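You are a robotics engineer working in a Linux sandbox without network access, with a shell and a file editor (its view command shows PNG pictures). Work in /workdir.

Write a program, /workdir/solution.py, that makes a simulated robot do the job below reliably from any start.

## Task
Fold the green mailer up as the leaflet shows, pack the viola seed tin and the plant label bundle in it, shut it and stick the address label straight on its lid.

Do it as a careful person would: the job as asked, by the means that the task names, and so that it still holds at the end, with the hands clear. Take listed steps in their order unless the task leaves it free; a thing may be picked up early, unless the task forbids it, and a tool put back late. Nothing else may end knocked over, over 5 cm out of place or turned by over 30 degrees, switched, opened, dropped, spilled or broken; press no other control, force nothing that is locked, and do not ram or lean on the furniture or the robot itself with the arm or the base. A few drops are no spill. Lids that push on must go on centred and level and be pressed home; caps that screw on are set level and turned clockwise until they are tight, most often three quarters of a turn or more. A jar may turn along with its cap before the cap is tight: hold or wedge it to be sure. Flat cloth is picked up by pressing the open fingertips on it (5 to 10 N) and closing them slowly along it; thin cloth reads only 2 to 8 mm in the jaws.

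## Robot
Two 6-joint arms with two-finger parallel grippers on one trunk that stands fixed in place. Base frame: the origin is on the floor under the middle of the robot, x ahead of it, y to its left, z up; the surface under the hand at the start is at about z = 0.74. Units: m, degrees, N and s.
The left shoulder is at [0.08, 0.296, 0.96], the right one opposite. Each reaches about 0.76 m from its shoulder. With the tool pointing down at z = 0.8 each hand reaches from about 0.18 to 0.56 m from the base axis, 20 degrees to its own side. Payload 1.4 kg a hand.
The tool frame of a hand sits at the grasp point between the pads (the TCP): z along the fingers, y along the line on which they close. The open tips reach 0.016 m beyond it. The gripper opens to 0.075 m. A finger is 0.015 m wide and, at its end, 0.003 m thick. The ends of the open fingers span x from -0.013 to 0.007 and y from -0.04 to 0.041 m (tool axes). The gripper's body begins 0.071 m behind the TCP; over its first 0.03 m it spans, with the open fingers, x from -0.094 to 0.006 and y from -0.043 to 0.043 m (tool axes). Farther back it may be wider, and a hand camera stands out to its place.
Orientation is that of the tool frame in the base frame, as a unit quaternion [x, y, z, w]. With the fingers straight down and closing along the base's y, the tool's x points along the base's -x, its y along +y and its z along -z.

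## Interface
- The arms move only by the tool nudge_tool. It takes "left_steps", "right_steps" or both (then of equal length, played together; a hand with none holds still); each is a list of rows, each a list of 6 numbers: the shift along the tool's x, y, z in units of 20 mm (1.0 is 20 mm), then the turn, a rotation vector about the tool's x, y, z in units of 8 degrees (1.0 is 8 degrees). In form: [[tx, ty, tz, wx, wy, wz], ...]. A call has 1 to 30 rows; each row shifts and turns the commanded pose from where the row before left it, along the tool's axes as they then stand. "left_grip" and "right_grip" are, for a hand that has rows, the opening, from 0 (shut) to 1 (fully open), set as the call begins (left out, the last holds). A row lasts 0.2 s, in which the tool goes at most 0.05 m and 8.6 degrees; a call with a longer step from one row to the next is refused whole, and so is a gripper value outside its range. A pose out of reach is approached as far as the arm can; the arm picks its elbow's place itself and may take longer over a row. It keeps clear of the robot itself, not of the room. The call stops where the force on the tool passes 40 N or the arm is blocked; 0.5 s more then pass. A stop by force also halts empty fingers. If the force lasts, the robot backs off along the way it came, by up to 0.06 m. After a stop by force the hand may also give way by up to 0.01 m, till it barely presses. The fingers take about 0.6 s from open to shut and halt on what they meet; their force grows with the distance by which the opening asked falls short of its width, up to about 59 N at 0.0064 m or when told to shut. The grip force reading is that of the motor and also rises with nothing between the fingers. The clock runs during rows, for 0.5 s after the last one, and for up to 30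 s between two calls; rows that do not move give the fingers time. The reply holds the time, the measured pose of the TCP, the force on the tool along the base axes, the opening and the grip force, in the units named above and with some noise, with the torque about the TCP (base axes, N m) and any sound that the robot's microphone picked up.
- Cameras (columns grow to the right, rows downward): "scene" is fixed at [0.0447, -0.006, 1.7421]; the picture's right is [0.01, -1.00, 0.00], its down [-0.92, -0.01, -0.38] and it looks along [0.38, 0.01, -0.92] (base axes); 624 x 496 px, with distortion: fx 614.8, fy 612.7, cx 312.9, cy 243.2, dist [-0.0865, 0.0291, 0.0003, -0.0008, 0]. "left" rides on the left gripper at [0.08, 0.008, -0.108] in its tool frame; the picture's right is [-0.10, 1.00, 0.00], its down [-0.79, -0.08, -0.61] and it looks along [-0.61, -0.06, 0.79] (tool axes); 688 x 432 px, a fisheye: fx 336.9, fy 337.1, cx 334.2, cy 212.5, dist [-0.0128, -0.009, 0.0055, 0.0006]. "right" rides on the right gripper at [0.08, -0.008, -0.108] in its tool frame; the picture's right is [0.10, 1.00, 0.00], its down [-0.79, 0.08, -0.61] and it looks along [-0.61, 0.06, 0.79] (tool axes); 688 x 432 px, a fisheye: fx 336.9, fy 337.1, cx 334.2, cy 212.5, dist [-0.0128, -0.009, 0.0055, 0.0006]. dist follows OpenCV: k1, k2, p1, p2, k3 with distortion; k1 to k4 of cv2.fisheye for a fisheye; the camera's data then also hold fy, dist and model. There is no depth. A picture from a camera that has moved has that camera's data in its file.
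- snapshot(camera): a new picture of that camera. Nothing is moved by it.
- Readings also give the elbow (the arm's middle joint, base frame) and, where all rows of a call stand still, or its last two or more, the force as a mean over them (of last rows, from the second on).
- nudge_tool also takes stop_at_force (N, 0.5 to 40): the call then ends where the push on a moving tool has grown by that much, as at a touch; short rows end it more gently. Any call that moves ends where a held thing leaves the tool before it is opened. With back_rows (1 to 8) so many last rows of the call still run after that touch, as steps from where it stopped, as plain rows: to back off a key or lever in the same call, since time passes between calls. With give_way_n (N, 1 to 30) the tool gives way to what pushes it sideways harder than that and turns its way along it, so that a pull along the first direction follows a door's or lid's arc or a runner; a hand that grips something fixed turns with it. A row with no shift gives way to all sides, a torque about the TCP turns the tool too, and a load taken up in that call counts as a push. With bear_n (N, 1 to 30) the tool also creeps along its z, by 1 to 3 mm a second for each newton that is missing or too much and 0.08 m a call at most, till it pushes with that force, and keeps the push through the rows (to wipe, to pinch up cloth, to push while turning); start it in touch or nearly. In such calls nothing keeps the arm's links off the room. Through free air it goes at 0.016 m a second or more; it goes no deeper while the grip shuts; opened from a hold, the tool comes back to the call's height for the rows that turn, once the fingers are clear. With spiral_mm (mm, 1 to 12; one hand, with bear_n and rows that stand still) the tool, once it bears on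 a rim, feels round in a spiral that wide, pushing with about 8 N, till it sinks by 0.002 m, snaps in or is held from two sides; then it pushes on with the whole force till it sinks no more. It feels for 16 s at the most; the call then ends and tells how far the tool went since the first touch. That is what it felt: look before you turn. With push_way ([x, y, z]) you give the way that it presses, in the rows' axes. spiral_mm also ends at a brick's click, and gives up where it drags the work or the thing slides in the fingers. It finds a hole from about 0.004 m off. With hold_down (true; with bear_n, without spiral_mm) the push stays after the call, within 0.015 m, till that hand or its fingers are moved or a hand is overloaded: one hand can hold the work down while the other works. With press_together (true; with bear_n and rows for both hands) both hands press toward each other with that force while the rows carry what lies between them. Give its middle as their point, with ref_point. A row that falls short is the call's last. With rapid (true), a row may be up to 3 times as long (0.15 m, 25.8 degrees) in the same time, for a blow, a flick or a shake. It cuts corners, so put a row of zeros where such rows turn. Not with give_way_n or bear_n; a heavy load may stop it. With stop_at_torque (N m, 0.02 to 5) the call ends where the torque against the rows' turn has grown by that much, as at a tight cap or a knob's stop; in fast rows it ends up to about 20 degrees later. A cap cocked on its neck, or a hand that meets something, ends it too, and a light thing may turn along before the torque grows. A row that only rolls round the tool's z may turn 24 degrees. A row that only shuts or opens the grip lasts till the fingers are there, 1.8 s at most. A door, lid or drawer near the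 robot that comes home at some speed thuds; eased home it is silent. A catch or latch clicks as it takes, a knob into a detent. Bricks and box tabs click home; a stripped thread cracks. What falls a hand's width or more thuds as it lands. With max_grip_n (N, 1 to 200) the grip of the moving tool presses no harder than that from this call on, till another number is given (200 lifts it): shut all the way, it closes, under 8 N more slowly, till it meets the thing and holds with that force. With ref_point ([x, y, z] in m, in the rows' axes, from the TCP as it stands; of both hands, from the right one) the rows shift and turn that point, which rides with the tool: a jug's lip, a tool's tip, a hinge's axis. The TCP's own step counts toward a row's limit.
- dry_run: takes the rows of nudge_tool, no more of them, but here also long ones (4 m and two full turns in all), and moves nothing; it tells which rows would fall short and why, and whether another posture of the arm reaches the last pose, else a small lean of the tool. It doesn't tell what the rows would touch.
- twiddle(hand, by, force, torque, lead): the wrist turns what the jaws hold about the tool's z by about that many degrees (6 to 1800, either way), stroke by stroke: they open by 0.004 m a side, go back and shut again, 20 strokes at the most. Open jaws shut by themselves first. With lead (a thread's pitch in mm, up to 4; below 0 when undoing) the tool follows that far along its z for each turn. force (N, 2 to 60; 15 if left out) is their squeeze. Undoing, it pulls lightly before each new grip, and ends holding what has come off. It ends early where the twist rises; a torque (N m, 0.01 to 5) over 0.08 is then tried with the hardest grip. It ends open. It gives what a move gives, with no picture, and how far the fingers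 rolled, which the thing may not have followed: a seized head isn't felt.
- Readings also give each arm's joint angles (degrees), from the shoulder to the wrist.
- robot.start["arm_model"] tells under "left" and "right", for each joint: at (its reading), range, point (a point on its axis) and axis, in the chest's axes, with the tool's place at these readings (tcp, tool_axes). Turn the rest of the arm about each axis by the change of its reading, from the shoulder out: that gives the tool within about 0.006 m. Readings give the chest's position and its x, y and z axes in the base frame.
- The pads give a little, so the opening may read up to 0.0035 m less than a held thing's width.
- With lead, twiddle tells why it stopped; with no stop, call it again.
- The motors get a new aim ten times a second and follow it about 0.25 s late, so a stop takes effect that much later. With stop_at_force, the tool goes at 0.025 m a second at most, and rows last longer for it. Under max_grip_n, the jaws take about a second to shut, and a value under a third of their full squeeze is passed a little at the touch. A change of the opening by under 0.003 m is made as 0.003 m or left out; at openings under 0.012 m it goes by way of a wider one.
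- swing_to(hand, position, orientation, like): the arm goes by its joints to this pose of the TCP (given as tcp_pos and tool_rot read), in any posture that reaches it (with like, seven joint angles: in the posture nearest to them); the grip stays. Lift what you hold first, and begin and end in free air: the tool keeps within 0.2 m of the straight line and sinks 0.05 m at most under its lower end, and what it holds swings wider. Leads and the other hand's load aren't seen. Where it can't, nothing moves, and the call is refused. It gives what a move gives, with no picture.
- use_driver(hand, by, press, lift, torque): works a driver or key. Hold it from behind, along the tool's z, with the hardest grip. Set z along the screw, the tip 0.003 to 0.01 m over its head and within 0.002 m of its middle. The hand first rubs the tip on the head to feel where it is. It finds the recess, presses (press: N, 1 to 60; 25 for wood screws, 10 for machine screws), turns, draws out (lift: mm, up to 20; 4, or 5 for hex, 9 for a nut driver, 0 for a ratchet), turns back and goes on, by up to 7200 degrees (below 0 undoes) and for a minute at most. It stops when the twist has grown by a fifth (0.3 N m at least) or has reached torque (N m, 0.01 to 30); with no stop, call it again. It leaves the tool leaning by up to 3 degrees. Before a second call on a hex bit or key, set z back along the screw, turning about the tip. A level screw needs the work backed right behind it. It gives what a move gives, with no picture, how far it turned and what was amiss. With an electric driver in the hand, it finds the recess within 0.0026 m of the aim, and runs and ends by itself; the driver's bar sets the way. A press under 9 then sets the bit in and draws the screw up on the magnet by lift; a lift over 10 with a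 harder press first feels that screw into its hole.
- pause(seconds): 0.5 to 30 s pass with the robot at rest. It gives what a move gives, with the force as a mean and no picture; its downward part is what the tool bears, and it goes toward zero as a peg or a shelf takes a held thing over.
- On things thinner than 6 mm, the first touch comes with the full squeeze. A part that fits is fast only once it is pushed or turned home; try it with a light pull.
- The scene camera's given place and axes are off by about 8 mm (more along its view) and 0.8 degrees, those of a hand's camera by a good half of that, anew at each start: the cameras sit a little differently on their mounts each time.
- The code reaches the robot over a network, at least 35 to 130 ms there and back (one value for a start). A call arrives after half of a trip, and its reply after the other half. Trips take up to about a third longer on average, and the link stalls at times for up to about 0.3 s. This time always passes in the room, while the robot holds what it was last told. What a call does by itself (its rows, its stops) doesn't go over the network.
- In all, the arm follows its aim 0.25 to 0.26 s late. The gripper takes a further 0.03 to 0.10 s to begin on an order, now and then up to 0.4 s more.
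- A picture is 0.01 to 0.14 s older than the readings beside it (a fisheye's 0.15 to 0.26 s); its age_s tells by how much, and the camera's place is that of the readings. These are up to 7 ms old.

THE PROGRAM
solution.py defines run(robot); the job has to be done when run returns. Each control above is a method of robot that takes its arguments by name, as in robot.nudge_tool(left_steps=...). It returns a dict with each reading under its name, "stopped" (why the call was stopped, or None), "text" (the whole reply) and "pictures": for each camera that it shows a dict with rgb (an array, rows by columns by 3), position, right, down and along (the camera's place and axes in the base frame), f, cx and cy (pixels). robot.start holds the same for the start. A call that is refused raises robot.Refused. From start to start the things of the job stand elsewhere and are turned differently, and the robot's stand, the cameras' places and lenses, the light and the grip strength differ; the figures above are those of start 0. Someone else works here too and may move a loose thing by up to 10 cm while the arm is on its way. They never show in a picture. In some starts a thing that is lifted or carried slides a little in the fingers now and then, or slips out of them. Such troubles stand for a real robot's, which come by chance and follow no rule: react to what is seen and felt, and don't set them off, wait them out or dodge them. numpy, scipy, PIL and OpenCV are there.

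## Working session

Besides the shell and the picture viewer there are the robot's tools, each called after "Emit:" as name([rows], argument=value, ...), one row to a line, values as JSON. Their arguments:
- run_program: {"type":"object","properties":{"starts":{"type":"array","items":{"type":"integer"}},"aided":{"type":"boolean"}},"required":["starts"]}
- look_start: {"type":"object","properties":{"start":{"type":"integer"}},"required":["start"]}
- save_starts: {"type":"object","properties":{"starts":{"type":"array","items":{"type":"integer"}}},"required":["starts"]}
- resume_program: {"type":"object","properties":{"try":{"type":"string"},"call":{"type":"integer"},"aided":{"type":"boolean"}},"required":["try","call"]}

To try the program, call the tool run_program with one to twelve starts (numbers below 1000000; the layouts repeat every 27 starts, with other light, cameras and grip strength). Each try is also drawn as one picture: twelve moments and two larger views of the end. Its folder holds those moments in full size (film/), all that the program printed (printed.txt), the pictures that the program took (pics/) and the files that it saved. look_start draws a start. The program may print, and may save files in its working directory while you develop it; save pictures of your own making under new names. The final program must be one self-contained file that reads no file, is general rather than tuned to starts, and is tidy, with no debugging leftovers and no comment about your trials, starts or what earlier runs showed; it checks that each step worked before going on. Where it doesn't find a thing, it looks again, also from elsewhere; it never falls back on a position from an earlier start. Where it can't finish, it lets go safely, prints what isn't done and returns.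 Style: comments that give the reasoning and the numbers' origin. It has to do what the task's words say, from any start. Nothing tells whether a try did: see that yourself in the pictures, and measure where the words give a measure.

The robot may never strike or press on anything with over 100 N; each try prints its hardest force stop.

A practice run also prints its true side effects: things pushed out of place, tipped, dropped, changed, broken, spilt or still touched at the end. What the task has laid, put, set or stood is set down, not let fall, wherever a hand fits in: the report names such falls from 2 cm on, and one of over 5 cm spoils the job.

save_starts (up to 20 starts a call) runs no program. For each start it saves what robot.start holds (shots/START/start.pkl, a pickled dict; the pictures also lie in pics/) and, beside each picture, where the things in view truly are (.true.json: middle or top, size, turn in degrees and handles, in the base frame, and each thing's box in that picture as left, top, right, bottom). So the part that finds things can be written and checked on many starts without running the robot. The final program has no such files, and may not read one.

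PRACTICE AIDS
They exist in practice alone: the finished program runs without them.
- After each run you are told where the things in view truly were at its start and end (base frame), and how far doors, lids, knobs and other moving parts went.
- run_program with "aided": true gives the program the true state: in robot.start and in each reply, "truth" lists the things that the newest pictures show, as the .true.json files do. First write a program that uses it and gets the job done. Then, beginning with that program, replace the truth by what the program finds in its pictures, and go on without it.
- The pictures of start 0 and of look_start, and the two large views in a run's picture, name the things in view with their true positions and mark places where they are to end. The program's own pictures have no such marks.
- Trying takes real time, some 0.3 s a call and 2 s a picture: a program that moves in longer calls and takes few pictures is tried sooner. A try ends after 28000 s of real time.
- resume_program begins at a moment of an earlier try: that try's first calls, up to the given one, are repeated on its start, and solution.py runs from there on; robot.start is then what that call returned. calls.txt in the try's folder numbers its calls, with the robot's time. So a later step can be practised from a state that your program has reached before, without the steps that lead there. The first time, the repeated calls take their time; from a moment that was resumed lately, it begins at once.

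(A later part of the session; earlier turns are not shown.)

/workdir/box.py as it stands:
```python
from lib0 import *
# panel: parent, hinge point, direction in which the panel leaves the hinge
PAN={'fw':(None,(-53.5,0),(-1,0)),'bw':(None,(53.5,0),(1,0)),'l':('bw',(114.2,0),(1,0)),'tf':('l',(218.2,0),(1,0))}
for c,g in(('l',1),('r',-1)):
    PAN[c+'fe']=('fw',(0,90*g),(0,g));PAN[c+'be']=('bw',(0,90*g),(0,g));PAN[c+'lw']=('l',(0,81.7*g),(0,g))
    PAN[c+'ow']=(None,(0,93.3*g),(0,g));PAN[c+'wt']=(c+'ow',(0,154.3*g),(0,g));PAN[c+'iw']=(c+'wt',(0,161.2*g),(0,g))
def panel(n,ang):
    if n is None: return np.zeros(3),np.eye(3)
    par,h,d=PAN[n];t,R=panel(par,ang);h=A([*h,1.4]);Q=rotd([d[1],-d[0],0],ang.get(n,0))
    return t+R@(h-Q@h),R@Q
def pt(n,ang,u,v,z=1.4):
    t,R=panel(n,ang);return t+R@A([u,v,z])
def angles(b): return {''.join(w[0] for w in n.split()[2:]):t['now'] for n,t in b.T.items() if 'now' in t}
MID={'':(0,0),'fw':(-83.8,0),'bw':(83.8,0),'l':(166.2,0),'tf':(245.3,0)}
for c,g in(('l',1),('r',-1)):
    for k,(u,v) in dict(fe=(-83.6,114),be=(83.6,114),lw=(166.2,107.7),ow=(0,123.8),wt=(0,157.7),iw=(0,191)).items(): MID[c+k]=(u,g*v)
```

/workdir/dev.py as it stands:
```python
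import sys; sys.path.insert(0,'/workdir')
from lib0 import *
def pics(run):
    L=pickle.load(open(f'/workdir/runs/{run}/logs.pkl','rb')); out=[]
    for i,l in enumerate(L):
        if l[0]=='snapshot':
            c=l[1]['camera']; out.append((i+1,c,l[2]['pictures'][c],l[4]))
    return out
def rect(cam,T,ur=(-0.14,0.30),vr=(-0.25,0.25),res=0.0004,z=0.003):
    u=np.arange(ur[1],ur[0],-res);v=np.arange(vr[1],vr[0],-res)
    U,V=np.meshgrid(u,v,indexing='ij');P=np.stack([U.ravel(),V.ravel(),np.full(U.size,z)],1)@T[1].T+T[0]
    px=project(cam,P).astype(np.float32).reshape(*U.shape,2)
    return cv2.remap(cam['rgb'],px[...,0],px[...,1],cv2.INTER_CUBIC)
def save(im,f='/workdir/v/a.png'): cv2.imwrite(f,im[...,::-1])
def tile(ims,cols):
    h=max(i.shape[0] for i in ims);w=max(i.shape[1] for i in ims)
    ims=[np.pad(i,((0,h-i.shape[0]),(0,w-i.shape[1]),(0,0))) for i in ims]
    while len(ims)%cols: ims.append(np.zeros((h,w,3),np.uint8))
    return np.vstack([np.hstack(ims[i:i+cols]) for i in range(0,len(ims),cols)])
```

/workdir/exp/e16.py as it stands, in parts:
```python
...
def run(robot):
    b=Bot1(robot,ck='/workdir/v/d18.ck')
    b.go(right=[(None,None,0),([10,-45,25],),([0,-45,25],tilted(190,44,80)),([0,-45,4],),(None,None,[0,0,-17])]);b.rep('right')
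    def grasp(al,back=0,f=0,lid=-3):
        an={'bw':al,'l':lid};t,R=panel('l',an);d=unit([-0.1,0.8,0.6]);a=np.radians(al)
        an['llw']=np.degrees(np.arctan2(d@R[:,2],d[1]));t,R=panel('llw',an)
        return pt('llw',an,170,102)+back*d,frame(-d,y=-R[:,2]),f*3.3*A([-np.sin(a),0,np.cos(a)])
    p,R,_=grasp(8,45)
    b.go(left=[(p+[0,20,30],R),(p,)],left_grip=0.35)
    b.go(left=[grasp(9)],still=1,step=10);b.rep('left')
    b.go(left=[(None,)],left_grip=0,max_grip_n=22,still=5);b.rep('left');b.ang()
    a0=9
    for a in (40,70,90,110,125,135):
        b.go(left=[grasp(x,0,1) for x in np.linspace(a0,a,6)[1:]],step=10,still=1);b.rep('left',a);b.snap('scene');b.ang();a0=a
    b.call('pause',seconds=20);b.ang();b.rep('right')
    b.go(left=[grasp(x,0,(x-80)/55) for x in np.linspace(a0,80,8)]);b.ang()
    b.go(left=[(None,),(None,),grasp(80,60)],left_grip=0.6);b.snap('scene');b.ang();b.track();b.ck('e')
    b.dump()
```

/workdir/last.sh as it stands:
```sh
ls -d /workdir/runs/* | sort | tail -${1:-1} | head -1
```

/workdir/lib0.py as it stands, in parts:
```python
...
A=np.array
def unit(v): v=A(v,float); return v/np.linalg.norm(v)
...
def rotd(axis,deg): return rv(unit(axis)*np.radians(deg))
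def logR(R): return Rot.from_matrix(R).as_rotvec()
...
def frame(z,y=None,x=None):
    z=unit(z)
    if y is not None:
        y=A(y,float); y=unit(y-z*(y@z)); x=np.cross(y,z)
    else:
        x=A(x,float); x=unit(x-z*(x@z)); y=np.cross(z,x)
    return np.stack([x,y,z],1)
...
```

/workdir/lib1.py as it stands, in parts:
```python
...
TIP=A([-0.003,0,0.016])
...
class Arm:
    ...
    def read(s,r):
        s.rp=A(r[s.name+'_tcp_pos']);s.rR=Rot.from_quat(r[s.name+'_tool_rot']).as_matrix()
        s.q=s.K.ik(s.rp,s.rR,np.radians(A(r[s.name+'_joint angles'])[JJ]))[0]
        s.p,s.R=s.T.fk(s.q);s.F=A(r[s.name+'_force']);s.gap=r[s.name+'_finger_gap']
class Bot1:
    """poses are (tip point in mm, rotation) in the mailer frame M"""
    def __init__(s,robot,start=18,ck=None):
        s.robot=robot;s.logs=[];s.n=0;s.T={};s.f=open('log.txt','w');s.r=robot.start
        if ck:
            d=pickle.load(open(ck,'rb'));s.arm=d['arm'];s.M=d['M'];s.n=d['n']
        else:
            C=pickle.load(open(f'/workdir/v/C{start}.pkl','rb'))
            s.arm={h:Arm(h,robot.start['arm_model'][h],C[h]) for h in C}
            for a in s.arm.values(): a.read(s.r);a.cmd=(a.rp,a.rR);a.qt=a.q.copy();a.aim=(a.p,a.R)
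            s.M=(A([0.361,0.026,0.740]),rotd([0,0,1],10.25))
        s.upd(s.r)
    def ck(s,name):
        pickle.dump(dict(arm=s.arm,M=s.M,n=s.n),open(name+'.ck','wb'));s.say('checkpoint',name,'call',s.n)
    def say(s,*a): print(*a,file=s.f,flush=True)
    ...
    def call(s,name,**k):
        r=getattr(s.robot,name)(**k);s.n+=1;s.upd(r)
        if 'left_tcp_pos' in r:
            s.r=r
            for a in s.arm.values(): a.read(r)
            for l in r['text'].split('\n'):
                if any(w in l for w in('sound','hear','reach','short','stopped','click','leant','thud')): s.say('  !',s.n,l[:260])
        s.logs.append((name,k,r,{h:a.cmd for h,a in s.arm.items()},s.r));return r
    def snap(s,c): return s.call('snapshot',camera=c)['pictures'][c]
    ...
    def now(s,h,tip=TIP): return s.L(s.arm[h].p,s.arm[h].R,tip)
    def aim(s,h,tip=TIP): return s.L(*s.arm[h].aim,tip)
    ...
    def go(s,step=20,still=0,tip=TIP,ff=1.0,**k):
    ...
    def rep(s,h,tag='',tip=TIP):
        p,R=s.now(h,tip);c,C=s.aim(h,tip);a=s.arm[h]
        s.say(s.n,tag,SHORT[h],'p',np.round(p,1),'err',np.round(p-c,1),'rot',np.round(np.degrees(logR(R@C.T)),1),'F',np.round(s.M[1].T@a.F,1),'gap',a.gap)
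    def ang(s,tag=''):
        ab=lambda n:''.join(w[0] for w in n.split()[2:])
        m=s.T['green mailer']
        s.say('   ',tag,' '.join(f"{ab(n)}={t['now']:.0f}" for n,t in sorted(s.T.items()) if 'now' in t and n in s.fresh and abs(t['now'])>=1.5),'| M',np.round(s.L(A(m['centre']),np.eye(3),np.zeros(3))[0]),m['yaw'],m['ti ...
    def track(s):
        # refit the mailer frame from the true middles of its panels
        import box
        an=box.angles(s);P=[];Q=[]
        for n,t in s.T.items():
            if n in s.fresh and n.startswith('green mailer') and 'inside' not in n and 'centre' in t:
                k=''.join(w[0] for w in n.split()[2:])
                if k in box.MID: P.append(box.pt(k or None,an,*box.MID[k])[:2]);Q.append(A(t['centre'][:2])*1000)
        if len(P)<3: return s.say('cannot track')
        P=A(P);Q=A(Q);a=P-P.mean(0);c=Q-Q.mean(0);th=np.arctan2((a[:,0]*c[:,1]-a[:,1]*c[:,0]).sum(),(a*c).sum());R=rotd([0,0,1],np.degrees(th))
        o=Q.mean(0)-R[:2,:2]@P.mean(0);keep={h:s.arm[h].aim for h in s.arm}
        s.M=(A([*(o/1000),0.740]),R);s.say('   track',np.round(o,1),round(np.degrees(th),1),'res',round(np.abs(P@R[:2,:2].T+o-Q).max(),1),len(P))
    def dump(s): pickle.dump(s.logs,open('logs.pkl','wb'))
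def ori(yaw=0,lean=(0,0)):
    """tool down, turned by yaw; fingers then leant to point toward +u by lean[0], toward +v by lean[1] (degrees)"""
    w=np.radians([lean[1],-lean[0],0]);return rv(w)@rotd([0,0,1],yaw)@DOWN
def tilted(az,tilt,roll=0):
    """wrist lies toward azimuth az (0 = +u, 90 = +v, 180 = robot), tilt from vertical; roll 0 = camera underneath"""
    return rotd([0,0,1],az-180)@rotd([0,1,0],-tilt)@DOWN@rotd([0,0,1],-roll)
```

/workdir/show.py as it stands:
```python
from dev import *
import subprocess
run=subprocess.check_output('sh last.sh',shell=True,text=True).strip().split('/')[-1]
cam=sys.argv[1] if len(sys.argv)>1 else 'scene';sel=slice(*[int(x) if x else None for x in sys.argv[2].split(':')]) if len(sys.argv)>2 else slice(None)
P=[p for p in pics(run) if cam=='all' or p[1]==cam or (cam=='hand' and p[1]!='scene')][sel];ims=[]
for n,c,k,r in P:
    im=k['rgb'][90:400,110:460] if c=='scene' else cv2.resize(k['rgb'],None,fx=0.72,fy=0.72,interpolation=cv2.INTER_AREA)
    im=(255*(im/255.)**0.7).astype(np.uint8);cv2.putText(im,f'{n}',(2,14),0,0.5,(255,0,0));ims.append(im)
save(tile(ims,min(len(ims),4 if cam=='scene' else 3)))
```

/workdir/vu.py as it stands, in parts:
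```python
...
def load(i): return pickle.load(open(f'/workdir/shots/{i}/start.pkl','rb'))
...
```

View /workdir/start0/pics/000_scene.png

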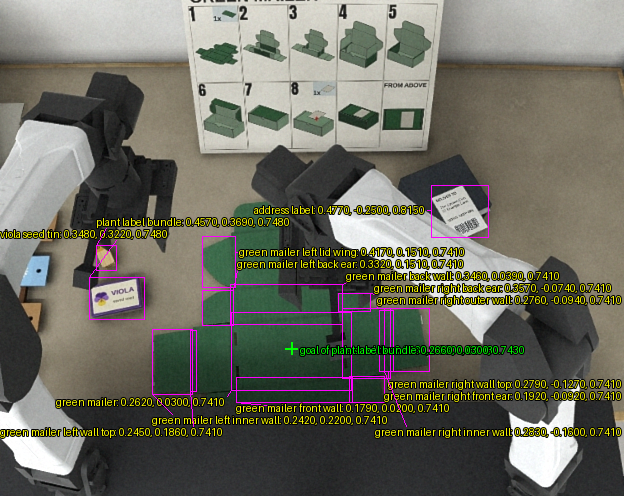

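```bash
cd /workdir; grep checkpoint runs/*/log.txt | sed 's/runs\///;s/log.txt:checkpoint//' | tr '\n' ';'; echo; cat runs/019_start18/log.txt; cat exp/e7.py; cat exp/e22.py; cat g6.py
```

```text
006_start18/ a call 17;007_start18/ a call 4;009_start18/ b call 13;015_start18/ c call 22;016_start18/ d call 33;017_start18/ d call 33;018_start18/ e call 49;018_start18/ f call 65;019_start18/ e call 53;020_start18/ f call 62;021_start18/ f call 63;022_start18/ g call 74;022_start18/ h call 84;023_start18/ h call 84;024_start18/ h call 87;025_start18/ i call 97;026_start18/ i call 107;027_start18/ i call 93;028_start18/ j call 113;029_start18/ j call 109;030_start18/ j call 113;031_start18/ k call 136;032_start18/ l call 143;032_start18/ m call 156;032_start18/ n call 161;033_start18/ l call 143;033_start18/ m call 157;033_start18/ n call 162;035_start18/ l call 143;036_start18/ l call 143;036_start18/ m call 151;037_start18/ n call 157;037_start18/ o call 160;037_start18/ p call 165;
34  R p [ -5.1 -51.   -4.2] err [-5.1 -6.  -8.2] rot [-1.1  0.2 -0.1] F [-2.8 -1.3 21.8] gap 0.0
36  L p [166.5  97.7  26.1] err [-1.2 -0.2 -2.9] rot [-0.2  0.6 -0.2] F [-1.6  0.8  0.9] gap 0.0258
37  L p [169.2  97.1  25.9] err [ 1.6 -0.8 -3.1] rot [-0.2 -0.4 -0.2] F [2.4 0.7 1.6] gap 0.0024
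     bw=8 llw=37 | M [-0. -0.  1.] -81.0 0 
38 40 L p [138.1  96.7  80.7] err [ 0.3 -1.8 -2.3] rot [ 0.  -0.2 -0.2] F [ 3.8 -0.4 -3.8] gap 0.0024
     bw=38 llw=34 | M [ 1. -0.  3.] -81.0 1 
40 70 L p [ 90.7  98.1 109.5] err [ 1.7 -2.4 -3.3] rot [-0.2 -0.4  0.2] F [ 4.6  0.9 -2.5] gap 0.0024
     bw=66 llw=23 rfe=2 row=2 | M [ 1. -0.  4.] -81.0 1 
42 90 L p [ 54.1 101.  113.8] err [ 1.  -0.7 -4.2] rot [-0.2 -0.4 -0. ] F [ 4.   1.6 -1.9] gap 0.0024
     bw=87 llw=10 rfe=2 row=2 | M [0. 1. 3.] -81.0 1 
44 110 L p [ 17.6 102.9 106.6] err [-0.7  1.  -5.8] rot [ 0.3 -0.2  0.1] F [ 2.5  2.4 -0.8] gap 0.0024
     bw=108 llw=-6 row=2 | M [-1.  1.  3.] -80.0 1 
46 125 L p [ -5.3 102.9  96. ] err [ 0.7  1.7 -5.4] rot [0.9 0.2 0.9] F [ 4.2 -1.1  0. ] gap 0.0024
     bw=121 llw=-17 | M [-3.  1.  1.] -79.0 0 
  ! 48 the right forearm leant on something, up to 4 N
48 135 L p [-12.7 101.9  91.8] err [8.4 1.5 0.9] rot [-0.   0.   2.8] F [ 5.1 -0.1  3. ] gap 0.0037
     bw=123 llw=-19 l=6 | M [-3.  1.  1.] -79.0 0 
     bw=124 llw=-20 l=6 | M [-3.  1.  1.] -79.0 0 
50  R p [ -5.5 -50.9  -4.6] err [-5.5 -5.9 -8.6] rot [-1.4 -0.7  0. ] F [-1.9  1.2 19.3] gap 0.0
     bw=76 llw=14 | M [-4.  1.  1.] -78.0 0 
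     bw=70 llw=5 | M [-4.  1.  1.] -78.0 0 
   track [361.3  30. ] 11.9 res 3.1 12
checkpoint e call 53
import sys; sys.path.insert(0,'/workdir')
from lib1 import *
from box import *
def run(robot):
    b=Bot1(robot)
    b.swing('left',[170,150,90],ori(0,(15,-12)));b.swing('right',[100,-30,90],ori(90,(20,25)))
    b.go(right=[([100,-30,15],),([100,-30,2],),(None,None,[0,0,-14])],right_grip=0,still=1);b.rep('right')
    b.snap('left')
    f=A([0.002,0.0375,0.016])
    b.go(left=[([175,148,20],),([175,148,-1],None,[0,0,-1]),([175,134,-1],None,[0,-7,-2],4)],tip=f);b.rep('left',tip=f);b.ang()
    for a in (10,20,30,40,50):
        t=np.radians(a);p=pt('llw',{'llw':a},175,134,0)
        b.go(left=[(p,None,7*A([0,-np.cos(t),-np.sin(t)])+3*A([0,-np.sin(t),np.cos(t)]))],tip=f);b.rep('left',a,tip=f);b.ang()
    b.go(left=[(b.now('left',f)[0]+[0,20,10],None,0),([175,160,80],)],tip=f);b.ang('released')
    b.go(right=[(None,None,0),([100,-30,20],),([20,-20,20],ori(90,(20,25))),([20,-20,2],),(None,None,[0,0,-18])],still=1);b.rep('right')
    b.snap('scene');b.ang();b.ck('b')
    b.dump()
import sys; sys.path.insert(0,'/workdir')
from lib1 import *
from box import *
def run(robot):
    b=Bot1(robot,ck='/workdir/v/h18.ck')
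    f=A([0.005,0.0375,0.016]);u=-78
    R=ori(15,(10,-14))
    b.go(left=[([u,148,30],R)],tip=f)
    b.go(left=[([u,143,10],),([u,143,-3],None,[0,0,-2])],tip=f,still=1);b.rep('left',tip=f)
    b.go(left=[([u,138,-4],None,[0,-7,-3],3)],tip=f);b.rep('left',tip=f);b.ang()
    def P(a):
        t=np.radians(a);return pt('lfe',{'lfe':a},u,138,0)-[0,0,4],None,7*A([0,-np.cos(t),-np.sin(t)])+1.2*A([0,-np.sin(t),np.cos(t)]),1
    b.go(left=[P(a) for a in (5,20,35,50,60)],tip=f);b.rep('left',tip=f);b.ang()
    b.go(left=[(b.now('left',f)[0]+[0,15,10],None,0),([u,165,70],)],tip=f);b.snap('scene');b.ang('released');b.track();b.ck('i')
    def grasp(al,back=0,f=0):
        an={'fw':al};t,R=panel('fw',an);d=unit([-0.05,0.8,0.6]);a=np.radians(al)
        an['lfe']=np.degrees(np.arctan2(d@R[:,2],d[1]));t,R=panel('lfe',an)
        return pt('lfe',an,-86,108)+back*d,frame(-d,y=R[:,2]),f*3*A([np.sin(a),0,np.cos(a)])
    for sg in (1,-1):
        for al in (0,90,165):
            p,R,_=grasp(al);R=R@rotd([0,0,1],90-90*sg);q,e=b.arm['left'].T.ik(*b.W(p,R),np.radians([0,30,130,-15,45,0]));b.say(sg,al,np.degrees(q),e,R[:,0])
    b.dump()
from geo import *
import sys
def search(h,ear,an,e,hh,r,H,rolls,top=3,gap=0):
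    an=dict(an);an[ear]=e;sg=1 if ear[0]=='l' else -1;su=1 if ear[1]=='b' else -1
    p=pt(ear,an,su*(53.5+hh),sg*(90+r),-5);out=[]
    for lu in range(-30,51,10):
        for lv in range(-10,61,10):
            if np.hypot(lu,lv)>62: continue
            for yaw in rolls:
                R=ori(yaw,(lu,-sg*lv));m=min(reach(h,p,R,x)[2] for x in(0.35,0.41))
                if m<8: continue
                C=cloud(h,p,R,gap);cl=clear(C,an,lim=25);own=min([d for d,k,n in cl if n==ear]+[25]);oth=min([d for d,k,n in cl if n!=ear]+[25])
                o=between(C,H);sc=min(own+14,oth,o-8,body(C,0.35)-10,m,20)-0.02*np.hypot(lu,lv)
                out.append((round(sc,1),lu,lv,yaw,own,oth,round(o),round(m)))
    print(ear,e,np.round(p),*sorted(out)[::-1][:top])
H=cloud('right',[10,-55,3],ori(0,(26,10)),50)
an={'fw':79,'bw':70}
for e in (0,45,90,130,160): search('left','lfe',an,e,35,32,H,(0,-90))
an['lfe']=85
for e in (0,45,90,130,160): search('left','lbe',an,e,30,34,H,(0,-90))
```

```bash
cd /workdir; cat > exp/e29.py <<'E'
import sys; sys.path.insert(0,'/workdir')
from lib1 import *
from box import *
def run(robot):
    b=Bot1(robot,ck='/workdir/v/d18.ck')
    b.go(right=[(None,None,0),([10,-45,25],),([0,-45,25],tilted(190,44,80)),([0,-45,4],),(None,None,[0,0,-17])]);b.rep('right')
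    def grasp(al,back=0,f=0,lid=-3,vert=0):
        an={'bw':al,'l':lid};t,R=panel('l',an);d=unit([-0.1,0.8,0.6]);a=np.radians(al)
        an['llw']=np.degrees(np.arctan2(d@R[:,2],d[1]));t,R=panel('llw',an)
        F=f*3.3*A([-np.sin(a),0,np.cos(a)])
        if vert: F=A([0,0,-f*min(6,3.5/abs(np.cos(a)))])
        return pt('llw',an,170,102)+back*d,frame(-d,y=-R[:,2]),F
    p,R,_=grasp(8,45)
    b.go(left=[(p+[0,20,30],R),(p,)],left_grip=0.35)
    b.go(left=[grasp(9)],still=1,step=10);b.rep('left')
    b.go(left=[(None,)],left_grip=0,max_grip_n=22,still=5);b.rep('left');b.ang()
    b.go(left=[grasp(x,0,1) for x in np.linspace(9,118,16)[1:]],step=10,still=1);b.rep('left');b.ang();b.say(np.degrees(b.arm['left'].q))
    b.go(left=[grasp(118,0,1,vert=1)+(3,)],right=[(None,None,0,3),([-5,-50,18],),([-30,-215,35],)]);b.rep('left');b.snap('scene');b.ang()
    a0=118
    for a in (140,160,172):
        b.go(left=[grasp(x,0,1,vert=1) for x in np.linspace(a0,a,5)[1:]],step=10,still=1);b.rep('left',a);b.snap('scene');b.ang();a0=a;b.say(np.degrees(b.arm['left'].q))
    b.call('pause',seconds=20);b.ang()
    b.go(left=[grasp(x,0,(x-100)/72,vert=1) for x in np.linspace(a0,100,10)]);b.ang()
    b.go(left=[(None,),(None,),grasp(100,60)],left_grip=0.6);b.snap('scene');b.ang();b.track();b.ck('e')
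    b.dump()
E
cp exp/e29.py solution.py
```

```text
(no output)
```

Emit:
resume_program(try="017_start18", call=33, aided=true)

```text
start 18: the program ran to its end; ended at 116 s after 18 calls; force stops 0; side effects: none; picture: runs/038_start18/film.png
truly, at the start (base frame, m): green mailer middle [0.361, 0.026, 0.741], turned -80.0 degrees; viola seed tin middle [0.336, 0.333, 0.748], turned -84.0 degrees; green mailer inside top [0.365, 0.027, 0.743], turned -80.0 degrees; plant label bundle middle [0.573, 0.271, 0.748], turned 88.0 degrees; address label middle [0.583, -0.3, 0.815], turned -84.0 degrees; green mailer left inner wall middle [0.327, 0.214, 0.741], turned to 0.0 degrees (shut 90.0, open 0.0); green mailer left wall top middle [0.333, 0.182, 0.741], turned to 0.0 degrees (shut 90.0, open 0.0); green mailer left outer wall middle [0.339, 0.148, 0.741], turned to -0.0 degrees (shut 90.0, open 0.0); green mailer left front ear middle [0.259, 0.123, 0.741], turned to -0.0 degrees (shut 90.0, open 0.0); green mailer left back ear middle [0.422, 0.152, 0.741], turned to 0.0 degrees (shut 90.0, open 0.0); green mailer right front ear middle [0.3, -0.1, 0.741], turned to -0.0 degrees (shut 90.0, open 0.0); green mailer front wall middle [0.278, 0.011, 0.741], turned to 0.0 degrees (shut 90.0, open 0.0); green mailer right outer wall middle [0.383, -0.096, 0.741], turned to -0.0 degrees (shut 90.0, open 0.0); green mailer right wall top middle [0.389, -0.129, 0.741], turned to 0.0 degrees (shut 90.0, open 0.0); green mailer right inner wall middle [0.395, -0.162, 0.741], turned to 0.0 degrees (shut 90.0, open 0.0); green mailer left lid wing middle [0.506, 0.158, 0.741], turned to 0.0 degrees (shut 90.0, open 0.0)
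truly, at the end (base frame, m): green mailer middle [0.342, 0.029, 0.741], turned -86.0 degrees; viola seed tin middle [0.336, 0.333, 0.748], turned -84.0 degrees; green mailer inside top [0.346, 0.03, 0.743], turned -86.0 degrees; plant label bundle middle [0.573, 0.271, 0.748], turned 88.0 degrees; address label middle [0.583, -0.3, 0.815], turned -84.0 degrees; green mailer right inner wall middle [0.356, -0.161, 0.743], turned to 0.0 degrees (shut 90.0, open 0.0); green mailer left lid wing middle [0.386, 0.137, 0.855], turned to 4.7 degrees (shut 90.0, open 0.0); green mailer right wall top middle [0.353, -0.128, 0.742], turned to 0.1 degrees (shut 90.0, open 0.0); green mailer right outer wall middle [0.351, -0.094, 0.742], turned to 0.6 degrees (shut 90.0, open 0.0); green mailer right back ear middle [0.41, -0.079, 0.77], turned to -11.6 degrees (shut 90.0, open 0.0); green mailer left back ear middle [0.393, 0.146, 0.77], turned to -11.6 degrees (shut 90.0, open 0.0); green mailer right front ear middle [0.268, -0.09, 0.742], turned to 1.3 degrees (shut 90.0, open 0.0); green mailer right lid wing middle [0.403, -0.071, 0.855], turned to 0.9 degrees (shut 90.0, open 0.0); green mailer left wall top middle [0.331, 0.187, 0.742], turned to -0.0 degrees (shut 90.0, open 0.0); green mailer left inner wall middle [0.328, 0.22, 0.742], turned to -0.0 degrees (shut 90.0, open 0.0); green mailer left outer wall middle [0.333, 0.153, 0.742], turned to 0.0 degrees (shut 90.0, open 0.0)
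truly, parts that move: green mailer left inner wall turns from 90 (shut) to 0 (open) degrees: 0 at the start, 0 to 0 on the way, -0 at the end; green mailer left wall top turns from 90 (shut) to 0 (open) degrees: 0 at the start, 0 to 0 on the way, -0 at the end; green mailer left outer wall turns from 90 (shut) to 0 (open) degrees: -0 at the start, -0 to 0.7 on the way, 0 at the end; green mailer left front ear turns from 90 (shut) to 0 (open) degrees: -0 at the start, -0 to 0.6 on the way, 0.6 at the end; green mailer left back ear turns from 90 (shut) to 0 (open) degrees: 0 at the start, -25 to 0.1 on the way, -11.6 at the end; green mailer right front ear turns from 90 (shut) to 0 (open) degrees: -0 at the start, -0 to 1.4 on the way, 1.3 at the end; green mailer front wall turns from 90 (shut) to 0 (open) degrees: 0 at the start, 0 to 0.1 on the way, 0.1 at the end; green mailer right outer wall turns from 90 (shut) to 0 (open) degrees: -0 at the start, -0 to 1.2 on the way, 0.6 at the end
```

```bash
cd /workdir; cat $(sh last.sh)/log.txt; python show.py scene
```

```text
34  R p [ -5.1 -51.   -4.2] err [-5.1 -6.  -8.2] rot [-1.1  0.2 -0.1] F [-2.8 -1.3 21.8] gap 0.0
36  L p [167.2  97.3  25.8] err [-0.5 -0.6 -3.1] rot [-0.   0.4  0. ] F [-0.9  0.6  0.8] gap 0.0258
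37  L p [167.4  97.2  25.5] err [-0.2 -0.7 -3.4] rot [ 0.1  0.  -0.2] F [-1.1  1.1  0.6] gap 0.0024
     bw=8 llw=37 | M [ 1. -0.  1.] -81.0 0 
39  L p [  1.5 105.7  99.7] err [-3.6  4.1 -7.6] rot [1.3 0.9 0.9] F [ 3.4 -1.4 -0.9] gap 0.0024
     bw=114 llw=-14 | M [-5.  3.  1.] -77.0 0 
[ 13.14   1.9  146.59   0.89  47.74 -76.36]
40  L p [  2.3 106.7  98.9] err [-2.8  5.1 -8.4] rot [1.7 0.4 0.8] F [ 0.6 -0.3  4.2] gap 0.0024
     llw=-14 | M [-5.  3.  2.] -77.0 0 
42 140 L p [-26.4 105.6  79.6] err [ 1.6  5.5 -5.1] rot [1.1 0.2 1.3] F [-1.3  1.4  5.6] gap 0.0024
     llw=-19 | M [-22.   2.   1.] -88.0 0 
[ 16.14   0.36 159.81 -14.14  49.58 -97.16]
44 160 L p [-37.7  97.5  64.9] err [12.9 -1.3 10.8] rot [-1.1 -3.4  1.1] F [0.9 1.4 5.4] gap 0.0024
     lbe=-6 llw=-24 l=14 rbe=-6 | M [-35.  -9.   1.] -97.0 0 
[  18.52    9.9   168.79  -38.64   50.6  -113.72]
  unreachable left [-55.42  98.48  43.32] 0.0065 [  19.41   17.13  170.43  -44.14   50.02 -116.85]
  unreachable left [-57.42  98.35  37.75] 0.0151 [  19.55   20.84  171.03  -48.55   50.11 -116.85]
  unreachable left [-59.14  98.23  32.06] 0.0237 [  19.66   24.79  171.44  -52.99   50.18 -116.85]
46 172 L p [-41.8  92.   52.9] err [17.3 -6.2 20.8] rot [-4.5 -1.6  3.4] F [-1.3  2.3 10.4] gap 0.0027
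     lbe=-14 llw=-23 l=17 rbe=-14 | M [-39. -17.   1.] -100.0 0 
[  19.19   23.96  171.69  -59.85   49.73 -117.57]
     lbe=-25 llw=-24 l=14 rbe=-25 | M [-39. -17.   1.] -100.0 0 
  unreachable left [-59.14  98.23  32.06] 0.0237 [  19.66   24.79  171.44  -52.99   50.18 -116.85]
  unreachable left [-53.94  98.58  46.96] 0.0122 [  19.47   19.62  170.79  -47.03   50.06 -116.85]
     lbe=-12 llw=6 l=6 rbe=-12 | M [-23.   4.   5.] -86.0 2 
     lbe=-12 llw=5 rbe=-12 | M [-23.   3.   1.] -86.0 0 
   track [352.7  30.2] 3.9 res 39.6 12
checkpoint e call 51
```

View /workdir/v/a.png

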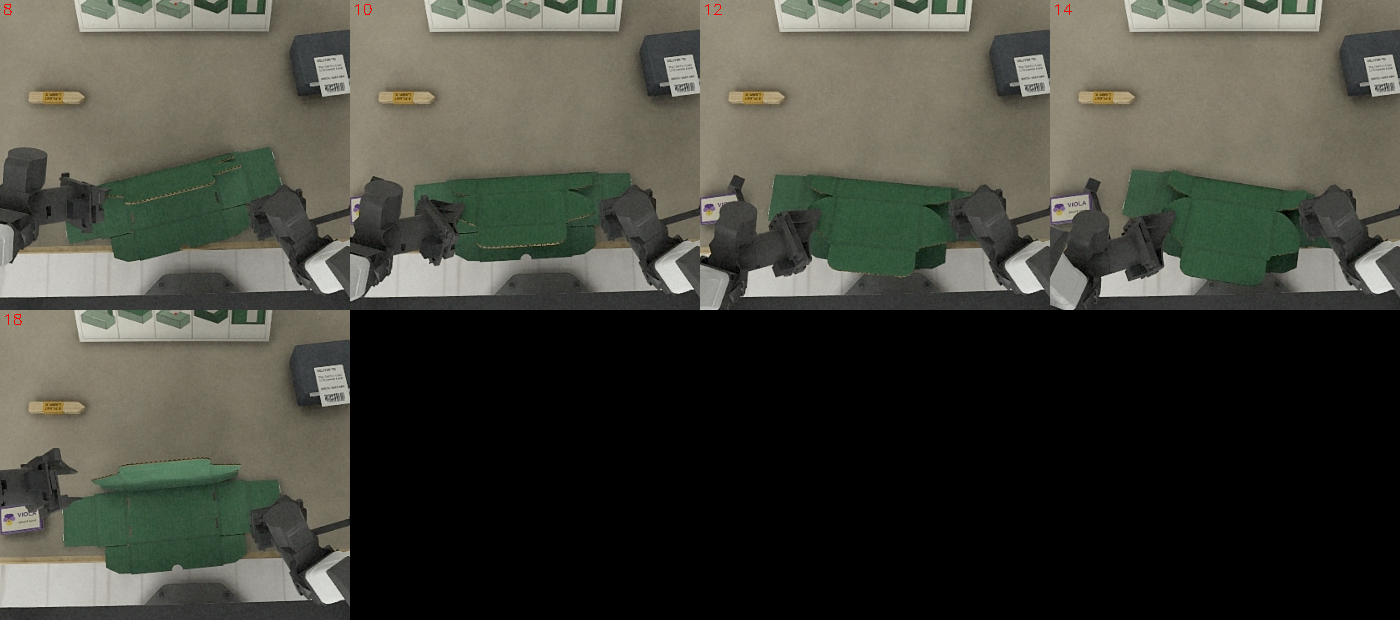

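```bash
cd /workdir; cat runs/038_start18/printed.txt | tail -5; ls runs/038_start18 runs/038_start18/film | head -40; python - <<'E'
import pickle
L=pickle.load(open('runs/038_start18/logs.pkl','rb'))
for l in L[-12:]:
    for t in l[2].get('truth',[]):
        if t['name'] in('green mailer lid','green mailer back wall','green mailer left back ear'): print(l[0],{k:t[k] for k in t if k in('name','centre','now')})
E
```

```text
runs/038_start18:
calls.txt
e.ck
film
film.png
log.txt
logs.pkl
pics
printed.txt
solution.py

runs/038_start18/film:
00_0s.png
01_10s.png
02_17s.png
03_30s.png
04_56s.png
05_65s.png
06_72s.png
07_83s.png
08_87s.png
09_110s.png
10_116s.png
11_116s.png
nudge_tool {'name': 'green mailer left back ear', 'centre': [0.376, 0.151, 0.768], 'now': 0.1}
nudge_tool {'name': 'green mailer lid', 'centre': [0.367, 0.032, 0.845], 'now': 1.4}
snapshot {'name': 'green mailer left back ear', 'centre': [0.376, 0.151, 0.768], 'now': 0.1}
snapshot {'name': 'green mailer lid', 'centre': [0.367, 0.032, 0.845], 'now': 1.4}
nudge_tool {'name': 'green mailer left back ear', 'centre': [0.373, 0.142, 0.762], 'now': -0.2}
nudge_tool {'name': 'green mailer lid', 'centre': [0.318, 0.027, 0.822], 'now': 0.3}
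snapshot {'name': 'green mailer left back ear', 'centre': [0.373, 0.142, 0.762], 'now': -0.2}
snapshot {'name': 'green mailer lid', 'centre': [0.318, 0.027, 0.822], 'now': 0.3}
nudge_tool {'name': 'green mailer left back ear', 'centre': [0.378, 0.124, 0.762], 'now': -5.4}
nudge_tool {'name': 'green mailer lid', 'centre': [0.293, 0.02, 0.805], 'now': 13.9}
snapshot {'name': 'green mailer left back ear', 'centre': [0.378, 0.124, 0.762], 'now': -5.7}
snapshot {'name': 'green mailer lid', 'centre': [0.293, 0.02, 0.805], 'now': 13.9}
nudge_tool {'name': 'green mailer left back ear', 'centre': [0.383, 0.11, 0.763], 'now': -14.1}
nudge_tool {'name': 'green mailer lid', 'centre': [0.285, 0.014, 0.795], 'now': 17.4}
snapshot {'name': 'green mailer left back ear', 'centre': [0.383, 0.11, 0.764], 'now': -14.4}
snapshot {'name': 'green mailer lid', 'centre': [0.285, 0.014, 0.795], 'now': 17.4}
pause {'name': 'green mailer left back ear', 'centre': [0.383, 0.109, 0.766], 'now': -25.0}
pause {'name': 'green mailer lid', 'centre': [0.283, 0.014, 0.792], 'now': 13.6}
nudge_tool {'name': 'green mailer left back ear', 'centre': [0.392, 0.146, 0.778], 'now': -11.6}
nudge_tool {'name': 'green mailer lid', 'centre': [0.39, 0.03, 0.859], 'now': 6.0}
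nudge_tool {'name': 'green mailer left back ear', 'centre': [0.393, 0.146, 0.77], 'now': -11.6}
snapshot {'name': 'green mailer left back ear', 'centre': [0.393, 0.146, 0.77], 'now': -11.6}
```

```bash
cd /workdir
cp runs/038_start18/e.ck v/e38.ck; cat exp/e19.py 2>/dev/null | head -40; grep -l "drag" exp/*.py
python - <<'E'
import re
s=open('lib1.py').read()
a=s.index("    def track(s):");b=s.index("    def dump(s)")
new='''    def track(s,quiet=False):
        # refit the mailer frame and unseen angles from the true middles of its panels
        import box
        from scipy.optimize import least_squares
        an=dict(getattr(s,'an',{}));obs={};known=set()
        for n,t in s.T.items():
            if n in s.fresh and n.startswith('green mailer') and 'inside' not in n and 'centre' in t:
                k=''.join(w[0] for w in n.split()[2:])
                if k in box.MID: obs[k]=A(t['centre'])*1000
                if 'now' in t: an[k]=t['now'];known.add(k)
        if len(obs)<2: return s.say('cannot track')
        free=[k for k in box.PAN if k not in known];a0=A([an.get(k,0) for k in free],float)
        def res(x):
            a=dict(an,**dict(zip(free,x[3:])));R=rotd([0,0,1],x[2])
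            return np.r_[np.concatenate([R@box.pt(k or None,a,*box.MID[k])+[x[0],x[1],740]-p for k,p in obs.items()]),(x[3:]-a0)*0.01]
        o=least_squares(res,np.r_[s.M[0][:2]*1000,np.degrees(np.arctan2(s.M[1][1,0],s.M[1][0,0])),a0]);x=o.x
        s.an=dict(an,**dict(zip(free,x[3:])));s.M=(A([x[0]/1000,x[1]/1000,0.740]),rotd([0,0,1],x[2]))
        if not quiet: s.say('   track',np.round(x[:3],1),'res',round(np.abs(o.fun).max(),1),' '.join(f"{k}{'~' if k in free else '='}{v:.0f}" for k,v in sorted(s.an.items()) if abs(v)>=1.5))
    def see(s,tag=''):
        M=s.M;s.track(True);d=M[1].T@(s.M[0]-M[0])*1000;y=np.degrees(logR(M[1].T@s.M[1])[2]);s.M=M
        s.say('   ',tag,' '.join(f"{k}={v:.0f}" for k,v in sorted(s.an.items()) if abs(v)>=1.5),'| d',np.round(d[:2]),round(y,1),'tilt',s.T['green mailer']['tilt'])
'''
s=s[:a]+new+s[b:]
s=s.replace("s.M=d['M'];s.n=d['n']","s.M=d['M'];s.n=d['n'];s.an=d.get('an',{})").replace("dict(arm=s.arm,M=s.M,n=s.n)","dict(arm=s.arm,M=s.M,n=s.n,an=getattr(s,'an',{}))")
s=s.replace("""open(name+'.ck','wb'));s.say('checkpoint',name,'call',s.n)""","""open(f'/workdir/v/{os.path.basename(os.getcwd())[:3]}{name}.ck','wb'));s.say('checkpoint',name,'call',s.n)""")
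open('lib1.py','w').write(s)
E
cat exp/e20.py; cat exp/e15.py
```

```text
import sys; sys.path.insert(0,'/workdir')
from lib1 import *
from box import *
def run(robot):
    b=Bot1(robot,ck='/workdir/v/g18.ck')
    f=A([0.002,0.015,0.016]);v=55
    b.go(left=[([-125,v,10],ori(-90,(20,-8))),([-125,v,-2],None,[0,0,-4])],tip=f,still=1);b.rep('left',tip=f)
    b.go(left=[([-113.5,v,-2],None,[11,0,-4],4)],tip=f,still=1);b.rep('left',tip=f);b.snap('scene');b.ang()
    for a,k in ((0,0.0),(2,0.5),(5,0.8),(10,1),(20,1),(30,1),(40,1),(50,1),(60,1)):
        t=np.radians(a);p=pt('fw',{'fw':a},-113.5,v,-2)
        b.go(left=[(p,None,9*A([np.cos(t),0,-np.sin(t)])+k*7.5*A([np.sin(t),0,np.cos(t)]),2)],tip=f);b.rep('left',a,tip=f);b.ang()
        if a>=10 and angles(b)['fw']<2: break
    b.snap('scene')
    b.go(left=[(b.now('left',f)[0]+[-25,0,0],None,0)],tip=f);b.snap('scene');b.ang('released');b.track();b.ck('h')
    b.dump()
import sys; sys.path.insert(0,'/workdir')
from lib1 import *
from box import *
def run(robot):
    b=Bot1(robot,ck='/workdir/v/g18.ck')
    f=A([0.002,0.0375,0.016]);u=-80
    b.go(left=[([u,150,50],ori(0,(8,-14)))],tip=f,left_grip=1,right=[(None,None,0),([15,-50,25],),([10,-20,25],tilted(255,28))])
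    b.go(right=[([10,-20,4],),(None,None,[0,0,-16])]);b.rep('right')
    b.go(left=[([u,146,15],),([u,146,-1],None,[0,0,-2])],tip=f,still=1);b.rep('left',tip=f)
    b.go(left=[([u,138,-1],None,[0,-7,-2],4)],tip=f,still=1);b.rep('left',tip=f);b.snap('scene');b.ang()
    for a in (10,20,30,40,50,60):
        t=np.radians(a);p=pt('lfe',{'lfe':a},u,138,0)
        b.go(left=[(p,None,6*A([0,-np.cos(t),-np.sin(t)])+2.5*A([0,-np.sin(t),np.cos(t)]))],tip=f);b.rep('left',a,tip=f);b.ang()
    b.go(left=[(b.now('left',f)[0]+[0,20,10],None,0),([u,165,70],)],tip=f);b.snap('scene');b.ang('released');b.track();b.ck('h')
    def grasp(al,back=0,f=0):
        an={'fw':al};t,R=panel('fw',an);d=unit([-0.05,0.8,0.6]);a=np.radians(al)
        an['lfe']=np.degrees(np.arctan2(d@R[:,2],d[1]));t,R=panel('lfe',an)
        return pt('lfe',an,-86,108)+back*d,frame(-d,y=R[:,2]),f*3*A([np.sin(a),0,np.cos(a)])
    for sg in (1,-1):
        for al in (0,90,165):
            p,R,_=grasp(al);R=R@rotd([0,0,1],90-90*sg);q,e=b.arm['left'].T.ik(*b.W(p,R),b.arm['left'].q);b.say(sg,al,np.degrees(q),e,R[:,0])
    b.dump()
import sys; sys.path.insert(0,'/workdir')
from lib1 import *
from box import *
def run(robot):
    b=Bot1(robot,ck='/workdir/v/d18.ck')
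    def grasp(al,back=0,f=0):
        w=np.interp(al,[0,50,100],[38,38,20]);an={'bw':al,'llw':w};t,R=panel('llw',an)
        ps=np.radians(np.interp(al,[0,60,100],[10,-10,-15]));a=np.radians(al)
        z=A([np.sin(ps),-np.cos(ps),0])
        return pt('llw',an,170,104)-back*R@z,R@frame(z,y=[0,0,-1]),f*3.5*A([-np.sin(a),0,np.cos(a)])
    p,R,_=grasp(7,45)
    b.go(left=[(p+[0,20,30],R),(p,)],left_grip=0.35)
    b.go(left=[grasp(7)],still=1,step=10);b.rep('left')
    b.go(left=[(None,)],left_grip=0,max_grip_n=40,still=5);b.rep('left');b.ang()
    a0=7
    for a in (40,70,90,105):
        b.go(left=[grasp(x,0,1) for x in np.linspace(a0,a,6)[1:]],step=10,still=1);b.rep('left',a);b.snap('scene');b.ang();a0=a
        b.say(np.degrees(b.arm['left'].q))
    b.call('pause',seconds=15);b.ang();b.rep('right')
    b.go(left=[grasp(x,0,(x-62)/43) for x in np.linspace(a0,62,6)]);b.ang()
    b.go(left=[(None,),(None,),grasp(62,50)],left_grip=0.6);b.snap('scene');b.ang();b.track();b.ck('e')
    # second stage
    b.go(right=[(None,None,0),([10,-45,30],),([-25,-140,30],ori(0,(10,15))),([-25,-140,3],),(None,None,[0,0,-22])],right_grip=1);b.rep('right')
    R=ori(0,(0,-52));a0=angles(b)['bw']
    def P(a,f=1,v=58,off=10):
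        t=np.radians(a);return pt('l',{'bw':a},170,v,-off),R,f*3.3*A([-np.sin(t),0,np.cos(t)])
    b.go(left=[P(a0,0,170,45),P(a0,0,58,40)],left_grip=0);b.snap('scene');b.ang()
    for a in (80,105,125,145,160):
        b.go(left=[P(x,min(1,(x-55)/50)) for x in np.linspace(a0,a,4)[1:]],step=10,still=1);b.rep('left',a);b.snap('scene');b.ang();a0=a
    b.call('pause',seconds=5);b.ang();b.rep('right')
    b.go(left=[P(x,(x-85)/75) for x in np.linspace(a0,85,8)]+[P(85,0,170,30)]);b.snap('scene');b.ang();b.track();b.ck('f')
    b.dump()
```

```bash
cd /workdir; cat > pipe.py <<'E'
from lib1 import *
from box import *
MI=np.diag([1.,-1,1]);OTH={'left':'right','right':'left'};SG={'left':1,'right':-1}
def mir(h,path):
    "path written for the left hand -> hand h"
    if h=='left': return path
    out=[]
    for w in path:
        w=list(w)
        for i in (0,2):
            if len(w)>i and w[i] is not None: w[i]=MI@(A(w[i],float)*np.ones(3))
        if len(w)>1 and w[1] is not None: w[1]=MI@w[1]@MI
        out.append(tuple(w))
    return out
def mgo(b,h,path,tip=TIP,grip=None,**k):
    if grip is not None: k[h+'_grip']=grip
    return b.go(**{h:mir(h,path)},tip=tip*[1,SG[h],1],**k)
def lnow(b,h,tip=TIP):
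    p,R=b.now(h,tip*[1,SG[h],1]);return mir(h,[(p,R)])[0]
def look(b,cams=('scene',)):
    f=set()
    for c in cams: b.snap(c);f|=b.fresh
    b.fresh=f;b.track()
def lift(b,h,dz=22,**k):
    p=b.aim(h)[0];b.go(**{h:[(None,None,0),(p+[0,0,dz],)]},**k)
def hold(b,h,p,R,F=14,grip=0.65,via=()):
    p=A(p,float);b.go(**{h:list(via)+[(p+[0,0,22],R)],h+'_grip':grip},max_grip_n=200)
    b.go(**{h:[(p+[0,0,8],),(p,None,None,2),(None,None,[0,0,-F])]});b.rep(h,'hold')
def drag(b,x,y,yaw):
    for it in range(3):
        to=(A([x/1000,y/1000,0.74]),rotd([0,0,1],yaw));P={h:A([0,130*g,0.]) for h,g in SG.items()}
        Q={h:b.L(to[0]+to[1]@P[h]/1000,np.eye(3),np.zeros(3))[0] for h in P}
        if max(np.linalg.norm(Q[h]-P[h]) for h in P)<12: break
        b.go(**{h:[(P[h]+[0,0,40],ori(-20*g,(20,0)))] for h,g in SG.items()},left_grip=0,right_grip=0)
        b.go(**{h:[(P[h]+[0,0,10],),(P[h]+[0,0,2],None,None,2),(None,None,[0,0,-6])] for h in P})
        b.go(**{h:[(None,None,[0,0,-6]+3.5*unit(Q[h]-P[h])),(Q[h]+[0,0,2],None,None,6),(None,None,None,2),(None,None,[0,0,-4]),(None,None,0),(Q[h]+[0,0,40],)] for h in P})
        look(b)
PAD=A([0.005,0.0375,0.016])
def strut_ear(b,h='left',u=-78):
    R=ori(15,(10,-14));n=h[0]+'fe'
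    for it in range(3):
        mgo(b,h,[([u,148,30],R)],PAD,1,max_grip_n=200)
        mgo(b,h,[([u,143,6],),([u,143,-3],None,[0,0,-2],3)],PAD,still=1)
        mgo(b,h,[([u,138,-4],None,[0,-7,-3],3)],PAD)
        def P(a):
            t=np.radians(a);return pt('lfe',{'lfe':a},u,138,0)-[0,0,4],None,7*A([0,-np.cos(t),-np.sin(t)])+1.2*A([0,-np.sin(t),np.cos(t)]),1
        mgo(b,h,[P(a) for a in (5,20,35,50,60)],PAD);b.see('strut')
        mgo(b,h,[(lnow(b,h,PAD)[0]+[0,15,10],None,0),([u,165,70],)],PAD);look(b)
        if b.an[n]>12: return True
def ear_grasp(al,back=0,F=0,flip=1,du=0):
    an={'fw':al};R=panel('fw',an)[1];d=unit([du,.8,.6])
    an['lfe']=np.degrees(np.arctan2(d@R[:,2],d[1]));R=panel('lfe',an)[1]
    return pt('lfe',an,-88,108)+back*d,frame(-d,y=-flip*R[:,2]),A([0,0,-F])
def front_wall(b,h='left'):
    G=ear_grasp;p,R,_=G(0,45)
    mgo(b,h,[(p+[0,10,30],R),(p-[0,0,6],)],grip=0.35)
    mgo(b,h,[(G(0)[0]-[0,0,3],)],still=1,step=10)
    mgo(b,h,[(None,)],grip=0,max_grip_n=50,still=5);b.rep(h)
    mgo(b,h,[G(x) for x in np.linspace(0,112,15)[1:]],step=10,still=1);b.rep(h);b.see();b.say(np.degrees(b.arm[h].q))
    mgo(b,h,[G(x) for x in np.linspace(112,66,6)[1:]])
    mgo(b,h,[(None,),(None,),G(66,55)],grip=0.45);look(b);a0=b.an['fw']
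    q=b.arm[h].qt.copy();du=lambda a:np.interp(a,[60,110,155],[0,0,.25])
    p,R,_=G(a0,55,flip=-1);R0=G(66)[1]
    mgo(b,h,[(p,R0@rotd([0,0,1],-60)),(p,R0@rotd([0,0,1],-120)),(p,R)]);b.say(np.degrees(q),np.degrees(b.arm[h].q))
    mgo(b,h,[G(a0,flip=-1)],still=1,step=10)
    mgo(b,h,[(None,)],grip=0,max_grip_n=50,still=5);b.rep(h)
    mgo(b,h,[G(x,0,0,-1,du(x)) for x in np.linspace(a0,157,13)[1:]],step=10,still=1);b.rep(h);b.snap('scene');b.see();b.say(np.degrees(b.arm[h].q))
    b.call('pause',seconds=20);b.see()
    mgo(b,h,[G(x,0,0,-1,du(x)) for x in np.linspace(157,95,8)[1:]])
    mgo(b,h,[(None,),(None,),G(95,60,flip=-1)],grip=0.6);look(b)
def ear(b,h,name,R,hh,r,top=165):
    an={k:b.an[k] for k in('fw','bw')};su=1 if name=='be' else -1;n='l'+name
    def P(e,f=1,rr=r,off=5):
        an[n]=e;return pt(n,an,su*(53.5+hh),90+rr,-off),R,f*2.5*panel(n,an)[1][:,2]
    e0=min(0,b.an[h[0]+name]);p=P(e0,0,75,12)[0]
    mgo(b,h,[(p+[0,0,50],R),(p,),P(e0,0,r,12)],grip=0,max_grip_n=200)
    mgo(b,h,[P(e) for e in np.linspace(10,top,15)],still=1);b.rep(h,name);b.see()
    mgo(b,h,[P(e,(e-90)/75) for e in np.linspace(top,90,5)]+[(P(80,0,r,25)[0],None,0),(P(80,0,r,25)[0]+[-20*(su>0),30,50],)]);look(b)
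def ears(b,h):
    ear(b,h,'fe',ori(0,(0,-22)),28,34);ear(b,h,'be',ori(0,(38,-25)),28,34)
def strut_side(b,h,u=4):
    R=ori(15,(10,-14))
    for it in range(3):
        mgo(b,h,[([u,200,90],),([u,229,30],R)],PAD,1,max_grip_n=200)
        mgo(b,h,[([u,224,5],),([u,224,-3],None,[0,0,-2],4)],PAD,still=1)
        mgo(b,h,[([u,219,-4],None,[0,-7,-3],3)],PAD)
        def P(a):
            t=np.radians(a);return pt('liw',{'low':a*.16,'lwt':a*.42,'liw':a*.42},u,219,0)-[0,0,4],None,6*A([0,-np.cos(t),-np.sin(t)])+2.2*A([0,-np.sin(t),np.cos(t)]),1
        mgo(b,h,[P(a) for a in (4,16,30,44,58,72,84)],PAD);b.see('strut')
        mgo(b,h,[(lnow(b,h,PAD)[0]+[0,10,15],None,0),([u,240,90],)],PAD);look(b)
        if b.an[h[0]+'wt']>5: return True
def raise_side(b,h):
    def G(a,t,back=0,F=0):
        an={'low':a,'lwt':t/2,'liw':t/2};R=panel('liw',an)[1];d=R[:,1]
        return pt('liw',an,0,200)+back*d,frame(-d,y=R[:,2]*-1),F*panel('low',an)[1][:,2]
    p,R,_=G(0,36,45)
    mgo(b,h,[(p+[0,0,25],R),(p-[0,0,6],)],grip=0.35)
    mgo(b,h,[(G(0,36)[0]-[0,0,4],)],still=1,step=10)
    mgo(b,h,[(None,)],grip=0,max_grip_n=30,still=5)
    mgo(b,h,[G(a,np.interp(a,[0,50],[36,15]),0,2) for a in np.linspace(0,94,12)[1:]],still=1);b.rep(h);b.see()
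    mgo(b,h,[G(a,15,0,0) for a in (80,65,55)])
    mgo(b,h,[(None,),(None,),G(55,15,50)],grip=0.66,max_grip_n=200);look(b)
E
cat > exp/e30.py <<'E'
import sys; sys.path.insert(0,'/workdir')
from pipe import *
def run(robot):
    b=Bot1(robot,ck='/workdir/v/e38.ck');b.an={'bw':88};look(b)
    b.go(left=[([0,190,90],ori(-20,(20,0)))],right=[([0,-190,90],ori(20,(20,0)))])
    drag(b,395,0,0);b.ck('g')
    b.go(left=[([-40,160,70],)])
    hold(b,'right',[26,-20,3],ori(0,(26,0)),14,1,via=[([0,-100,50],ori(0,(26,0)))]);look(b)
    if not strut_ear(b): return
    b.ck('i');front_wall(b);b.ck('j');b.dump()
E
cp exp/e30.py solution.py
```

```text
(no output)
```

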